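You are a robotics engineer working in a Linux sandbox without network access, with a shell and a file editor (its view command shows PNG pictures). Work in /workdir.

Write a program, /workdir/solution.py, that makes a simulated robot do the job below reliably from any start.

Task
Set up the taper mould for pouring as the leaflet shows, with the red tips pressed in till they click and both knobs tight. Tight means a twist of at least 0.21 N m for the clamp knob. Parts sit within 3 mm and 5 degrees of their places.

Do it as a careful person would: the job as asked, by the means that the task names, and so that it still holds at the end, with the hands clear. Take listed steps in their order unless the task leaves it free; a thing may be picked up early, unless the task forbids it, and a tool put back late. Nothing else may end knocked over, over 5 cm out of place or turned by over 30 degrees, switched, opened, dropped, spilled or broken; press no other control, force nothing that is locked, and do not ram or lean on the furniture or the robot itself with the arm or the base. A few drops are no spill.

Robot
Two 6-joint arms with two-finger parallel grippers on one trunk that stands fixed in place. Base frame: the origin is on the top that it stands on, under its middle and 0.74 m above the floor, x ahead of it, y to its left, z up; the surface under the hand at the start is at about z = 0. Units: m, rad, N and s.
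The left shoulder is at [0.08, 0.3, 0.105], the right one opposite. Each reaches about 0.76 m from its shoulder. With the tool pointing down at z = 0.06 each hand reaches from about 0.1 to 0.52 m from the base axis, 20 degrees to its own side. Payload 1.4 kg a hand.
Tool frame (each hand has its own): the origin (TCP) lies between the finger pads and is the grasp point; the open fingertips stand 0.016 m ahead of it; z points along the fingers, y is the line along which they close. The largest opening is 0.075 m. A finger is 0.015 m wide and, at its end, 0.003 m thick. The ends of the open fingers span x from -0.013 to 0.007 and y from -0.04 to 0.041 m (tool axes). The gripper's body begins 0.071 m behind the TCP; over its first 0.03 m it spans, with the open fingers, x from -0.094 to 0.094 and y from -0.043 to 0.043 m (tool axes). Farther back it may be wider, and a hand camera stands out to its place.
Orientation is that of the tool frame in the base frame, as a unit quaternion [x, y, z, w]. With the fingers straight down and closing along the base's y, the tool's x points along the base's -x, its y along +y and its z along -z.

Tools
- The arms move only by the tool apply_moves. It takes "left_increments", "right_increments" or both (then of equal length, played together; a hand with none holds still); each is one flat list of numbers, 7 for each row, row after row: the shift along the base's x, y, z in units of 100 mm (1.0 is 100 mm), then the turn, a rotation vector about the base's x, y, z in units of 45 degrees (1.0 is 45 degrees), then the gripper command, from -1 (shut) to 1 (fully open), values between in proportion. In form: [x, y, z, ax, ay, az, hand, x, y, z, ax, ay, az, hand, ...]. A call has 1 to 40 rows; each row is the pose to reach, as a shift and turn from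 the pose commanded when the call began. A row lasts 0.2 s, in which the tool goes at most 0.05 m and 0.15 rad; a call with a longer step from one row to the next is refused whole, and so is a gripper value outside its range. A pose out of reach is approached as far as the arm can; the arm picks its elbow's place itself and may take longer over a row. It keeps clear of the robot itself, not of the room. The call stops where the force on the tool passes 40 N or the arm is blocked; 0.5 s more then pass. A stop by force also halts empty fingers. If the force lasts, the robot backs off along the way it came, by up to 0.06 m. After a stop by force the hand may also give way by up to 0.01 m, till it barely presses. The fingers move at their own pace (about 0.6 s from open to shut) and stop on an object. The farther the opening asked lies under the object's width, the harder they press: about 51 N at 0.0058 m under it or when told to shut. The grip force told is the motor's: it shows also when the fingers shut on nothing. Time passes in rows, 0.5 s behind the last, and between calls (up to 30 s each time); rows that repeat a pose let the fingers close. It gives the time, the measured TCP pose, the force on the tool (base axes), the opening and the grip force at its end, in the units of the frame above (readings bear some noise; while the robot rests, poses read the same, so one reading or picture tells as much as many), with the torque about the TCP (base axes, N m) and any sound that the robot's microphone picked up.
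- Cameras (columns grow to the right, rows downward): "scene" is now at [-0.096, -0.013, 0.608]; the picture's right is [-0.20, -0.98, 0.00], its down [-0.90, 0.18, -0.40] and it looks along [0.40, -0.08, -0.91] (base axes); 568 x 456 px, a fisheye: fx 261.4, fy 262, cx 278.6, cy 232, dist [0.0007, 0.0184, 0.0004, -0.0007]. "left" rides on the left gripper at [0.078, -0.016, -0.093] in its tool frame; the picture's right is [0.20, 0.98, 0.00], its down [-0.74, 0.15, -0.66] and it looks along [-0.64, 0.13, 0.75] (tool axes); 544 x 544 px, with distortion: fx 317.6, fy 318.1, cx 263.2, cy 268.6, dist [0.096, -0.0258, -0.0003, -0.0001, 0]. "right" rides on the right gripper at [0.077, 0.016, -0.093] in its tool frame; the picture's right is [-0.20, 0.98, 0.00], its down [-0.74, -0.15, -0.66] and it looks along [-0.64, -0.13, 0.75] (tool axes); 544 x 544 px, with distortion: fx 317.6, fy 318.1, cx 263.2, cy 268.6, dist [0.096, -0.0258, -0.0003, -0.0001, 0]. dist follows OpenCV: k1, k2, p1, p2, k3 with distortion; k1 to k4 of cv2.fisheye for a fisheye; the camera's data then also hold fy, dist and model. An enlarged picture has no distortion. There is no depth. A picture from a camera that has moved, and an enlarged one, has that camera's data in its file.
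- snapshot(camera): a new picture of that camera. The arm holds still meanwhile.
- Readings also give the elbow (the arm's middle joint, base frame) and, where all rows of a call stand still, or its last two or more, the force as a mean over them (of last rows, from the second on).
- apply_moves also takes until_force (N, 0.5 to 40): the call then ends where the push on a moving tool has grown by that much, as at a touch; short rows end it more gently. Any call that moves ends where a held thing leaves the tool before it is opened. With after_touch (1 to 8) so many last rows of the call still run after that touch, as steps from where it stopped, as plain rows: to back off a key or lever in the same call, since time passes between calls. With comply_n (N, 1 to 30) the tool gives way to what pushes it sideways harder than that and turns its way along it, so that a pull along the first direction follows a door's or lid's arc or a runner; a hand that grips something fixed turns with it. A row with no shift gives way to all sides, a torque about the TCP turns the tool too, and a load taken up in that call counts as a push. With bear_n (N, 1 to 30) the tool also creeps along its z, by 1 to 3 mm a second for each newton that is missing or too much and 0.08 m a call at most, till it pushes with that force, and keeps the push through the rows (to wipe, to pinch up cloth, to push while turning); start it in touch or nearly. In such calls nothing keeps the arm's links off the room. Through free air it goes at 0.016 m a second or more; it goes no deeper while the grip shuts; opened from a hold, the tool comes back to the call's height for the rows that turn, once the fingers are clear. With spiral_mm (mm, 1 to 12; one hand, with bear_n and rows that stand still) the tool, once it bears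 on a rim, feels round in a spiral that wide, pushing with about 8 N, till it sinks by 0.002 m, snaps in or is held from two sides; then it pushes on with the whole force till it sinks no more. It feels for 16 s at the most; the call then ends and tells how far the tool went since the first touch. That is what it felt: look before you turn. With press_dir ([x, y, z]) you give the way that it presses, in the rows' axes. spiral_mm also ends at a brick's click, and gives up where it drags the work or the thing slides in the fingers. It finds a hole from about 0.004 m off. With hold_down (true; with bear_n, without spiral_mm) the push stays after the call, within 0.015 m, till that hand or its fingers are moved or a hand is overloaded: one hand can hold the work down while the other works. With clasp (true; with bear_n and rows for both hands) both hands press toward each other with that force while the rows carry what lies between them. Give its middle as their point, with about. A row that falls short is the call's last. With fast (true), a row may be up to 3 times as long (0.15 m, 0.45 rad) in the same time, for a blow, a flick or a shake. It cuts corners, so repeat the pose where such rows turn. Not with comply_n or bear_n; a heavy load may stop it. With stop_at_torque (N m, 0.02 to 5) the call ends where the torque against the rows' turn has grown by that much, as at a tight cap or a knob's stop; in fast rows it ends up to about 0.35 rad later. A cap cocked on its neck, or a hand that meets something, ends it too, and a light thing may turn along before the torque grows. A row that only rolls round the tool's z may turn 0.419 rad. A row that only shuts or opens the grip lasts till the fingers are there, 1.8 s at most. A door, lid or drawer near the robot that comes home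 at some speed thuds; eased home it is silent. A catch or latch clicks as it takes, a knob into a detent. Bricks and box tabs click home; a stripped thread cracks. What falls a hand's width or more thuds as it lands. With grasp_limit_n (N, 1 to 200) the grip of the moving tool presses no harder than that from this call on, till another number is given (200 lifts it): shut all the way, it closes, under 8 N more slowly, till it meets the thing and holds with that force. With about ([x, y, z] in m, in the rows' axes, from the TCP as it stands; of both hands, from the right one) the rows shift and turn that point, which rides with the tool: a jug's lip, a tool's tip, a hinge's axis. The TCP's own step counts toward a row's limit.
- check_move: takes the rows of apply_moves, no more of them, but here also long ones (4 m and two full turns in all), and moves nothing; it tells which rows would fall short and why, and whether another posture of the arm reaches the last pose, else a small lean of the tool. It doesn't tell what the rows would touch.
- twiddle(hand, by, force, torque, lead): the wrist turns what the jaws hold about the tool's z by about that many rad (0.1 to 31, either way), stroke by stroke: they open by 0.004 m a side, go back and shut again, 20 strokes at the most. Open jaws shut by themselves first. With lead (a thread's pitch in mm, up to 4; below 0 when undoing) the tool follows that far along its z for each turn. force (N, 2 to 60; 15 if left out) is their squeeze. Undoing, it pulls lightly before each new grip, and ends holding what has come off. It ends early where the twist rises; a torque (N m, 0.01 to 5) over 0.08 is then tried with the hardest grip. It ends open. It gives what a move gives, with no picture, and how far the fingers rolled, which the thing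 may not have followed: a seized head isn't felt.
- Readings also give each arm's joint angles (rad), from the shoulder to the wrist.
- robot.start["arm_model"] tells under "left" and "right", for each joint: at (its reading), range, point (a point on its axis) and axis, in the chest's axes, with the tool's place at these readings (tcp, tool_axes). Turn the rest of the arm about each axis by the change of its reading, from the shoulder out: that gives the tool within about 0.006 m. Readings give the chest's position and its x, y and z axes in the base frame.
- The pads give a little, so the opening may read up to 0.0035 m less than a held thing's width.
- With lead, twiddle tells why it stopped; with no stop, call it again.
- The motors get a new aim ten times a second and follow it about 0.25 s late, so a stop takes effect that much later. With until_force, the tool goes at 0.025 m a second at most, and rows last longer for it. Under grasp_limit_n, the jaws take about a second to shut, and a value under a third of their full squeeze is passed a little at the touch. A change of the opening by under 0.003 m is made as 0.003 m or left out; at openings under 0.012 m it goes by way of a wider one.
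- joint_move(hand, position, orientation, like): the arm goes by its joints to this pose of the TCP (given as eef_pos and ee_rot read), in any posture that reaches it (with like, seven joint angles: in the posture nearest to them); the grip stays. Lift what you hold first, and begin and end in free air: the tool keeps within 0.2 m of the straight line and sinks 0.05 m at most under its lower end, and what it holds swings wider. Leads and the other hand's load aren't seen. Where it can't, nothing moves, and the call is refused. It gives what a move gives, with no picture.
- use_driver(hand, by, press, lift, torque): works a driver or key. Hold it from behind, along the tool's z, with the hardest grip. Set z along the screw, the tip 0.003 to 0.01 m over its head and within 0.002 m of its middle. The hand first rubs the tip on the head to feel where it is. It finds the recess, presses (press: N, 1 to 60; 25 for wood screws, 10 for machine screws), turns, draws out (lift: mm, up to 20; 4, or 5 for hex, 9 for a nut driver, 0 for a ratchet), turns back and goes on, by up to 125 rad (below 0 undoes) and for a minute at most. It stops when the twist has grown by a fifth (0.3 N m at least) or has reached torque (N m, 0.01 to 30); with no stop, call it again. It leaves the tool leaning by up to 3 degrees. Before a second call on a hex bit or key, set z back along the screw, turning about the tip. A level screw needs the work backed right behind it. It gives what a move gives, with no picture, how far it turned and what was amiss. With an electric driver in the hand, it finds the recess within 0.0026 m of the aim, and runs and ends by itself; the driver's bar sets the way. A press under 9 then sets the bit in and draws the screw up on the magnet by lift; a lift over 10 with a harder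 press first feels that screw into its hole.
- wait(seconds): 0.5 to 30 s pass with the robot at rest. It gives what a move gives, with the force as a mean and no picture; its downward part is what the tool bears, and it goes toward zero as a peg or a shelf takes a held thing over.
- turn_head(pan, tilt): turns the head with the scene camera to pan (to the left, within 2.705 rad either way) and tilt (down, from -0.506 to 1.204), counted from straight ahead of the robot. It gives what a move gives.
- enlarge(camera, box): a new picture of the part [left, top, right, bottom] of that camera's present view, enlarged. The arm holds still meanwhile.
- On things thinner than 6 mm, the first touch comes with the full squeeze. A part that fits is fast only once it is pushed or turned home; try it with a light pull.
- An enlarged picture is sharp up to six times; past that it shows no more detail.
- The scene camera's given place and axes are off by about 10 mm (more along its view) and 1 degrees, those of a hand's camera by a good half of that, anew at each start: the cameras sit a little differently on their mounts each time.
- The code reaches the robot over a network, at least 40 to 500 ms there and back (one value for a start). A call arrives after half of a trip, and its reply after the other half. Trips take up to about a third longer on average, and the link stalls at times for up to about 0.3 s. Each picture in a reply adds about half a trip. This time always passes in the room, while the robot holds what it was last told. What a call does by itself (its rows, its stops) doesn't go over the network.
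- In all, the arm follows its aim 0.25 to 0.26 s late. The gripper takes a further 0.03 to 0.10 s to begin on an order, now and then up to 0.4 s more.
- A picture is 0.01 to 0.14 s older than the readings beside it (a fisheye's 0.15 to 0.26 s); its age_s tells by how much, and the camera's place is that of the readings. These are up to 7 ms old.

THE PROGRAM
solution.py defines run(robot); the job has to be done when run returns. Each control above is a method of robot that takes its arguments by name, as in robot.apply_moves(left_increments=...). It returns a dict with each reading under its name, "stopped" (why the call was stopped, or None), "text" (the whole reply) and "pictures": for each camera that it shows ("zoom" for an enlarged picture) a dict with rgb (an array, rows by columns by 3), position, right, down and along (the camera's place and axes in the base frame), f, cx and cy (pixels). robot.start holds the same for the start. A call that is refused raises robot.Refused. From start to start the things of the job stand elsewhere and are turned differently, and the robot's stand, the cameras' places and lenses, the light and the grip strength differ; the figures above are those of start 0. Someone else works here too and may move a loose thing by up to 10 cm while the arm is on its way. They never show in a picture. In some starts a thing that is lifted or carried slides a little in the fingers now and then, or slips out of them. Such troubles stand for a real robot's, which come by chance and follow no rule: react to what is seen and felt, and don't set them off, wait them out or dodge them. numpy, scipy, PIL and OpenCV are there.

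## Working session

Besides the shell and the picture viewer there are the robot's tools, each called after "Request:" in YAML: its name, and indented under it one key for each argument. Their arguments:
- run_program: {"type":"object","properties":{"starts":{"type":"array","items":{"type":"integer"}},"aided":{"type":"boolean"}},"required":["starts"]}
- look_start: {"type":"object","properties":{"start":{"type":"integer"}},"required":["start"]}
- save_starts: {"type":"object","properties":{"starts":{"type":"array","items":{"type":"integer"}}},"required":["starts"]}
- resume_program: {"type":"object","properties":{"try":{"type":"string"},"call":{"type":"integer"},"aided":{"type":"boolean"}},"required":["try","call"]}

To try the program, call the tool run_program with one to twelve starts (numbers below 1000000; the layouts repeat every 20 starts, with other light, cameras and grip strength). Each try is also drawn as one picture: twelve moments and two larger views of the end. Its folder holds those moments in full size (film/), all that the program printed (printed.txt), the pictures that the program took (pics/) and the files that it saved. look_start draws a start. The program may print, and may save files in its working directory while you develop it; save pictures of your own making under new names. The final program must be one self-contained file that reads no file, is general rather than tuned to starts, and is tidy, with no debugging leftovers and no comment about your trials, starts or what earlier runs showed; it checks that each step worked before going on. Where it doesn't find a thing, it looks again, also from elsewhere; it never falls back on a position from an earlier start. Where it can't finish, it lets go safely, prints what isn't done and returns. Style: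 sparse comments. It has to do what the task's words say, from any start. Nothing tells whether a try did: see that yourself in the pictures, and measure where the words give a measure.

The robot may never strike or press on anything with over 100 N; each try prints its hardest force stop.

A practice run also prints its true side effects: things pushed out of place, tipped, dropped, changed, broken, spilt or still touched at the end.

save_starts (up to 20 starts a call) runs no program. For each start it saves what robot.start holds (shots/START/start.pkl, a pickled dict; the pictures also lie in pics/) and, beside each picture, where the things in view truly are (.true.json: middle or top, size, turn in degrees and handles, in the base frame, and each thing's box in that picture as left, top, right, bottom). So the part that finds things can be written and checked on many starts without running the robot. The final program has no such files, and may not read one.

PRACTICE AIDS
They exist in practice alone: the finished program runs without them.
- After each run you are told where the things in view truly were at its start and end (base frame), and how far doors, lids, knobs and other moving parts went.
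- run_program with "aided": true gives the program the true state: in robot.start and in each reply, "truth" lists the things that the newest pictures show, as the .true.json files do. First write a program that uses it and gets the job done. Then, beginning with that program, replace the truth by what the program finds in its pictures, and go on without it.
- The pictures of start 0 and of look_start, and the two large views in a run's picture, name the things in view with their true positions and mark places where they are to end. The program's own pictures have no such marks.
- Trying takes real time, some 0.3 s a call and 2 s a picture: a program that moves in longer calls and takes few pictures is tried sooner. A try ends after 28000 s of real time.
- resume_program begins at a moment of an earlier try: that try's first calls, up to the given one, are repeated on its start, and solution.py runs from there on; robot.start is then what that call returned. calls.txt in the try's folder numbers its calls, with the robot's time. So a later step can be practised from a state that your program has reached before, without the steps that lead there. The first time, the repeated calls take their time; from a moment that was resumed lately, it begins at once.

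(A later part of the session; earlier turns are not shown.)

```bash
cd /workdir; cat runs/027_start20/notes.txt | cut -c1-220 | tail -70; echo ------; cat runs/027_start38/notes.txt | cut -c1-220 | tail -60
```

```text
[176 334s]   see#83 scene base n=140 shown=0.34 share=0.90 chi=2 [-0.   0.  -0.1] [ 0. -0.  0.]
[176 334s] down [ 6.2 -1.4 15.1] [-0.8  0.  -0.7] F [-0.5, -2.5, -1.3] Mz 0.05 gap 29.7 ['stops so far: 6'] true [0.249, -0.128, 0.035] [0.019, 0.051] 11
[177 338s] !!!! TROUBLE there is no place for the tip
[177 338s] travel left tries 0 cost 32 rows 24 hit 0.0
[179 345s]   see#84 scene base n=412 shown=1.00 share=0.97 chi=1 [-0.  -0.1  0. ] [ 0. -0.  0.]
[180 345s]   see#85 scene tube rack n=364 shown=1.00 share=0.98 chi=1 [-0.1  0.1 -0. ] [-0. -0.  0.]
[181 345s]   see#86 scene pin block n=305 shown=1.00 share=0.98 chi=4 [ 0.1  0.1 -0.2] [ 0.1  0.  -0. ]
[183 345s]   see#87 scene tip n=58 shown=1.00 share=0.92 chi=5 [-0.   0.2  0. ] [ 0. -0. -0.]
[184 345s]   see#88 scene tip n=58 shown=1.00 share=0.85 chi=4 [-0.1  0.1  0. ] [ 0.  0. -0.]
[185 345s]   see#89 scene tip n=58 shown=1.00 share=1.00 chi=7 [-0.1  0.2  0. ] [-0. -0.  0.]
[186 345s]   see#90 scene tip n=58 shown=1.00 share=1.00 chi=5 [-0.1  0.1 -0. ] [ 0. -0.  0.]
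[187 345s]   see#91 scene brace n=303 shown=0.99 share=0.87 chi=1 [-0.  0.  0.] [ 0. -0.  0.]
[188 345s]   see#92 scene trough n=332 shown=0.99 share=0.99 chi=3 [0.  0.  0.1] [-0.1  0.  -0. ]
[189 345s]   see#93 scene knob n=64 shown=1.00 share=0.76 chi=2 [ 0.1 -0.1 -0. ] [ 0.  -0.   0.1]
[190 345s]   see#94 scene knob n=64 shown=1.00 share=0.85 chi=3 [ 0.   0.  -0.1] [ 0.  -0.  -0.2]
[191 345s]   see#95 scene bridge n=138 shown=1.00 share=0.96 chi=1 [0. 0. 0.] [-0. -0.  0.]
[191 345s] !!!! TROUBLE there is no place for the tip
[192 345s]   see#96 scene base n=413 shown=1.00 share=0.97 chi=1 [-0. -0.  0.] [ 0. -0.  0.]
[193 345s]   see#97 scene tube rack n=364 shown=1.00 share=0.98 chi=1 [-0.  0.  0.] [-0. -0.  0.]
[194 345s]   see#98 scene pin block n=305 shown=1.00 share=0.98 chi=3 [ 0.   0.1 -0.1] [ 0.1  0.  -0. ]
[196 345s]   see#99 scene tip n=58 shown=1.00 share=0.91 chi=4 [-0.   0.1  0. ] [ 0. -0. -0.]
[197 345s]   see#100 scene tip n=58 shown=1.00 share=0.92 chi=5 [-0.1  0.1  0. ] [ 0.  0. -0.]
[198 345s]   see#101 scene tip n=58 shown=1.00 share=1.00 chi=6 [-0.   0.1  0. ] [-0. -0.  0.]
[199 345s]   see#102 scene tip n=58 shown=1.00 share=1.00 chi=4 [-0.  0. -0.] [ 0. -0.  0.]
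[200 345s]   see#103 scene brace n=303 shown=0.99 share=0.87 chi=1 [0. 0. 0.] [ 0. -0. -0.]
[201 345s]   see#104 scene trough n=332 shown=0.99 share=0.99 chi=3 [-0.   0.   0.1] [-0.1  0.  -0. ]
[202 345s]   see#105 scene knob n=64 shown=1.00 share=0.73 chi=2 [ 0.1 -0.  -0. ] [ 0.  -0.   0.1]
[203 345s]   see#106 scene knob n=64 shown=1.00 share=0.86 chi=3 [ 0.   0.  -0.1] [ 0.  -0.  -0.1]
[204 345s]   see#107 scene bridge n=138 shown=1.00 share=0.94 chi=1 [0. 0. 0.] [-0.  0. -0.]
[204 345s] !!!! TROUBLE there is no place for the tip
[205 345s]   see#108 scene base n=413 shown=1.00 share=0.97 chi=1 [-0. -0.  0.] [ 0. -0.  0.]
[206 345s]   see#109 scene tube rack n=364 shown=1.00 share=0.98 chi=1 [-0.  0.  0.] [-0. -0.  0.]
[207 345s]   see#110 scene pin block n=305 shown=1.00 share=0.98 chi=3 [ 0.   0.1 -0.1] [ 0.1  0.  -0. ]
[209 345s]   see#111 scene tip n=58 shown=1.00 share=0.92 chi=3 [-0.   0.1  0. ] [ 0. -0.  0.]
[210 345s]   see#112 scene tip n=58 shown=1.00 share=0.87 chi=4 [-0.  0.  0.] [ 0. -0. -0.]
[211 345s]   see#113 scene tip n=58 shown=1.00 share=1.00 chi=6 [-0.   0.1  0. ] [-0. -0.  0.]
[212 345s]   see#114 scene tip n=58 shown=1.00 share=1.00 chi=4 [-0.  0. -0.] [ 0. -0.  0.]
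[213 345s]   see#115 scene brace n=303 shown=0.99 share=0.87 chi=1 [ 0. -0.  0.] [ 0. -0. -0.]
[214 345s]   see#116 scene trough n=332 shown=0.99 share=0.99 chi=2 [0.  0.  0.1] [-0.1  0.  -0. ]
[215 345s]   see#117 scene knob n=64 shown=1.00 share=0.75 chi=2 [ 0. -0. -0.] [ 0. -0.  0.]
[216 345s]   see#118 scene knob n=64 shown=1.00 share=0.86 chi=3 [ 0.   0.  -0.1] [ 0.  -0.  -0.1]
[217 345s]   see#119 scene bridge n=138 shown=1.00 share=0.93 chi=1 [0. 0. 0.] [-0. -0.  0.]
[217 345s] !!!! TROUBLE there is no place for the tip
[218 345s]   see#120 scene base n=413 shown=1.00 share=0.97 chi=0 [-0. -0. -0.] [ 0. -0.  0.]
[219 345s]   see#121 scene tube rack n=364 shown=1.00 share=0.98 chi=1 [-0.  0.  0.] [-0. -0.  0.]
[220 345s]   see#122 scene pin block n=305 shown=1.00 share=0.99 chi=2 [ 0.   0.1 -0.1] [ 0.1  0.  -0. ]
[222 345s]   see#123 scene tip n=58 shown=1.00 share=0.94 chi=4 [-0.  0.  0.] [ 0. -0.  0.]
[223 345s]   see#124 scene tip n=58 shown=1.00 share=0.84 chi=4 [-0.  0.  0.] [ 0.  0. -0.]
[224 345s]   see#125 scene tip n=58 shown=1.00 share=1.00 chi=4 [-0.  0.  0.] [-0. -0.  0.]
[225 345s]   see#126 scene tip n=58 shown=1.00 share=1.00 chi=4 [-0.  0.  0.] [ 0. -0.  0.]
[226 345s]   see#127 scene brace n=303 shown=0.99 share=0.87 chi=1 [-0.  0.  0.] [ 0. -0. -0.]
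[227 345s]   see#128 scene trough n=332 shown=0.99 share=0.99 chi=2 [-0.  0.  0.] [-0.  0. -0.]
[228 345s]   see#129 scene knob n=64 shown=1.00 share=0.73 chi=2 [ 0. -0. -0.] [ 0. -0.  0.]
[229 345s]   see#130 scene knob n=64 shown=1.00 share=0.86 chi=3 [ 0.  -0.  -0.1] [ 0.  -0.  -0.1]
[230 345s]   see#131 scene bridge n=138 shown=1.00 share=0.93 chi=1 [0. 0. 0.] [-0. -0.  0.]
[230 345s] !!!! TROUBLE there is no place for the tip
[231 345s]   see#132 scene base n=412 shown=1.00 share=0.97 chi=0 [-0. -0. -0.] [ 0. -0.  0.]
[232 345s]   see#133 scene tube rack n=364 shown=1.00 share=0.98 chi=1 [-0.  0.  0.] [-0. -0.  0.]
[233 345s]   see#134 scene pin block n=305 shown=1.00 share=0.99 chi=2 [ 0.  0. -0.] [0.1 0.  0. ]
[235 345s]   see#135 scene tip n=58 shown=1.00 share=0.92 chi=3 [0. 0. 0.] [ 0. -0.  0.]
[236 345s]   see#136 scene tip n=58 shown=1.00 share=0.85 chi=4 [-0.  0.  0.] [ 0.  0. -0.]
[237 345s]   see#137 scene tip n=58 shown=1.00 share=1.00 chi=5 [-0.  0.  0.] [-0. -0.  0.]
[238 345s]   see#138 scene tip n=58 shown=1.00 share=1.00 chi=4 [-0.  0.  0.] [ 0. -0.  0.]
[239 345s]   see#139 scene brace n=303 shown=0.99 share=0.87 chi=1 [-0.  0.  0.] [ 0. -0. -0.]
[240 345s]   see#140 scene trough n=332 shown=0.99 share=0.99 chi=2 [-0.  0.  0.] [-0.  0. -0.]
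[241 345s]   see#141 scene knob n=64 shown=1.00 share=0.73 chi=2 [ 0. -0. -0.] [ 0. -0.  0.]
[242 345s]   see#142 scene knob n=64 shown=1.00 share=0.86 chi=3 [ 0.  -0.  -0.1] [ 0. -0. -0.]
[243 345s]   see#143 scene bridge n=138 shown=1.00 share=0.93 chi=1 [0. 0. 0.] [-0.  0. -0.]
[243 345s] !!!! STOPPED too many troubles
[243 345s] !!!! STOPPED there is no place for the tip
------
[226 277s]   see#114 left tip n=43 shown=0.77 share=0.80 chi=2 [-0.4 -0.1 -0.3] [-0.1  0.2  0. ]
[226 277s] again [-50.82  16.44 -30.75]
[228 281s]   see#115 left tip n=43 shown=0.77 share=0.68 chi=0 [-0.  -0.1 -0.1] [-0.  0. -0.]
[228 281s] at grip [-46.89  15.37 -28.99]
[229 284s] shut 0.0 11.5
[229 284s] !!!! TROUBLE the tip is not gripped
[232 289s] travel left tries 0 cost 14 rows 14 hit 0.0
[234 293s]   see#116 scene base n=434 shown=1.00 share=0.88 chi=0 [0. 0. 0.] [ 0.  0. -0.]
[235 293s]   see#117 scene tube rack n=361 shown=0.99 share=0.96 chi=1 [ 0.  -0.1 -0.1] [ 0.  0. -0.]
[237 293s]   see#118 scene tip n=58 shown=1.00 share=0.78 chi=3 [-0. -0.  0.] [-0.  0. -0.]
[238 293s]   see#119 scene tip n=59 shown=1.00 share=1.00 chi=2 [ 0.   0.  -0.1] [ 0. -0. -0.]
[239 293s]   see#120 scene tip n=54 shown=0.93 share=0.83 chi=2 [ 0. -0. -0.] [ 0. -0.  0.]
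[240 293s]   see#121 scene brace n=293 shown=1.00 share=0.72 chi=2 [-0.   0.1 -0. ] [-0.  0. -0.]
[241 293s]   see#122 scene trough n=340 shown=1.00 share=0.91 chi=1 [ 0. -0.  0.] [-0.  0. -0.]
[242 293s]   see#123 scene knob n=64 shown=1.00 share=0.82 chi=5 [-0. -0. -0.] [ 0. -0. -0.]
[243 293s]   see#124 scene knob n=64 shown=1.00 share=0.93 chi=4 [-0. -0. -0.] [ 0. -0.  0.]
[244 293s]   see#125 scene bridge n=138 shown=1.00 share=0.92 chi=1 [-0.  0. -0.] [ 0. -0.  0.]
[244 293s] ==== PLAN tip left cost 3.8 lean 0 -0.04
[244 293s] travel left tries 0 cost 19 rows 19 hit 0.0
[246 300s]   see#126 left base n=243 shown=0.55 share=0.83 chi=8 [ 1.  -0.4  0.8] [-0.1 -0.3 -0.1]
[246 300s]   see#127 left tip n=43 shown=0.77 share=0.86 chi=4 [-0.   0.2  0. ] [ 0. -0. -0.]
[246 300s]     tip [192.5 172.6  24.1] yaw -96.9 tilt 3.4 sd [0.5 0.4 0.3] true [197. 216.  21.] 20.0 1
[248 304s]   see#128 left tip n=43 shown=0.77 share=0.72 chi=2 [-0.5 -0.3 -0.3] [-0.1  0.1  0. ]
[248 304s] again [-49.95  14.24 -30.41]
[250 308s]   see#129 left tip n=42 shown=0.75 share=0.72 chi=1 [-0.2  0.  -0. ] [-0.   0.1  0. ]
[250 308s] at grip [-45.06  16.51 -26.91]
[251 311s] shut 0.0 11.0
[251 311s] !!!! TROUBLE the tip is not gripped
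[254 315s] travel left tries 0 cost 14 rows 14 hit 0.0
[256 320s]   see#130 scene base n=435 shown=1.00 share=0.88 chi=0 [0. 0. 0.] [ 0.  0. -0.]
[257 320s]   see#131 scene tube rack n=361 shown=0.99 share=0.96 chi=1 [ 0.  -0.  -0.1] [ 0.  0. -0.]
[259 320s]   see#132 scene tip n=58 shown=1.00 share=0.84 chi=4 [-0. -0.  0.] [-0.  0. -0.]
[260 320s]   see#133 scene tip n=59 shown=1.00 share=1.00 chi=2 [ 0.   0.  -0.1] [ 0. -0. -0.]
[261 320s]   see#134 scene tip n=58 shown=1.00 share=0.77 chi=2 [ 0.1 -0.   0. ] [ 0. -0.  0.]
[262 320s]   see#135 scene brace n=293 shown=1.00 share=0.72 chi=1 [-0.   0.1 -0. ] [-0.  0. -0.]
[263 320s]   see#136 scene trough n=340 shown=1.00 share=0.91 chi=1 [ 0. -0. -0.] [-0.  0. -0.]
[264 320s]   see#137 scene knob n=64 shown=1.00 share=0.87 chi=4 [-0. -0. -0.] [ 0. -0. -0.]
[265 320s]   see#138 scene knob n=64 shown=1.00 share=0.95 chi=3 [-0. -0. -0.] [ 0. -0.  0.]
[266 320s]   see#139 scene bridge n=138 shown=1.00 share=0.92 chi=1 [-0.  0. -0.] [ 0. -0.  0.]
[266 320s] !!!! STOPPED too many troubles
[266 320s] travel left tries 0 cost 2 rows 2 hit 0.0
[268 322s]   see#140 scene base n=435 shown=1.00 share=0.87 chi=0 [ 0. -0.  0.] [ 0.  0. -0.]
[268 322s]     base [191.1 134.6  69.2] yaw -90.6 tilt 0.3 sd [0.5 0.5 0.1] true [197. 136.  68.] 90.0 0
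[268 322s]     tube rack [278.6 438.9   5. ] yaw 86.7 tilt 0.1 sd [0.7 0.6 0.1]
[268 322s]     brace rest [400.7 -19.5   6. ] yaw 90.1 tilt 0.0 sd [0. 0. 0.]
[268 322s]     tip [ -6.1 197.3  12. ] yaw -0.0 tilt 0.1 sd [0.4 0.4 0.1] true [  0. 198.  12.] 78.0 0
[268 322s]     tip [186.5 515.6  12. ] yaw -0.0 tilt 0.1 sd [0.7 0.5 0.1]
[268 322s]     tip [191.7 214.5  20. ] yaw -69.9 tilt 0.3 sd [0.5 0.4 0.3] true [197. 216.  21.] 20.0 1
[268 322s]     tip [192.5 172.6  24. ] yaw -96.9 tilt 3.5 sd [0.5 0.4 0.3] true [197. 216.  21.] 20.0 1
[268 322s]     tip [-13.9 489.4  12. ] yaw -0.0 tilt 0.1 sd [0.6 0.5 0.1]
[268 322s]     brace [388.  -35.1  16.4] yaw 89.4 tilt 0.0 sd [1.  0.9 0.1] true [395. -32.  17.] -90.0 0
[268 322s]     tube [273.1 343.2  59.8] yaw 86.7 tilt 0.1 sd [0.8 0.6 0.2] true [278. 346.  60.] -93.0 0
[268 322s]     tube [275.9 391.1  59.7] yaw 86.7 tilt 0.1 sd [0.8 0.6 0.2] true [281. 394.  60.] -93.0 0
[268 322s]     tube [278.6 439.   59.6] yaw 86.7 tilt 0.1 sd [0.8 0.7 0.1] true [283. 441.  60.] -93.0 0
[268 322s]     tube [281.4 486.9  59.5] yaw 86.7 tilt 0.1 sd [0.8 0.8 0.1] true [286. 489.  60.] -93.0 0
[268 322s]     tube [284.2 534.9  59.4] yaw 86.7 tilt 0.1 sd [0.8 0.9 0.2] true [288. 537.  60.] -93.0 0
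[268 322s]     trough [390.1 371.   14. ] yaw 87.9 tilt 0.2 sd [1.  0.5 0.1] true [396. 374.  14.] -92.0 0
[268 322s]     knob [ 129.6 -117.9   12.5] yaw 0.9 tilt 0.0 sd [1.1 0.4 0.1]
[268 322s]     knob [ 85.3 130.5  12.5] yaw -0.2 tilt 0.0 sd [0.5 0.4 0.1]
[268 322s]     bridge [272.6 126.3   6. ] yaw 92.4 tilt 0.0 sd [0.7 0.5 0.1] true [278. 129.   6.] -87.0 0
```

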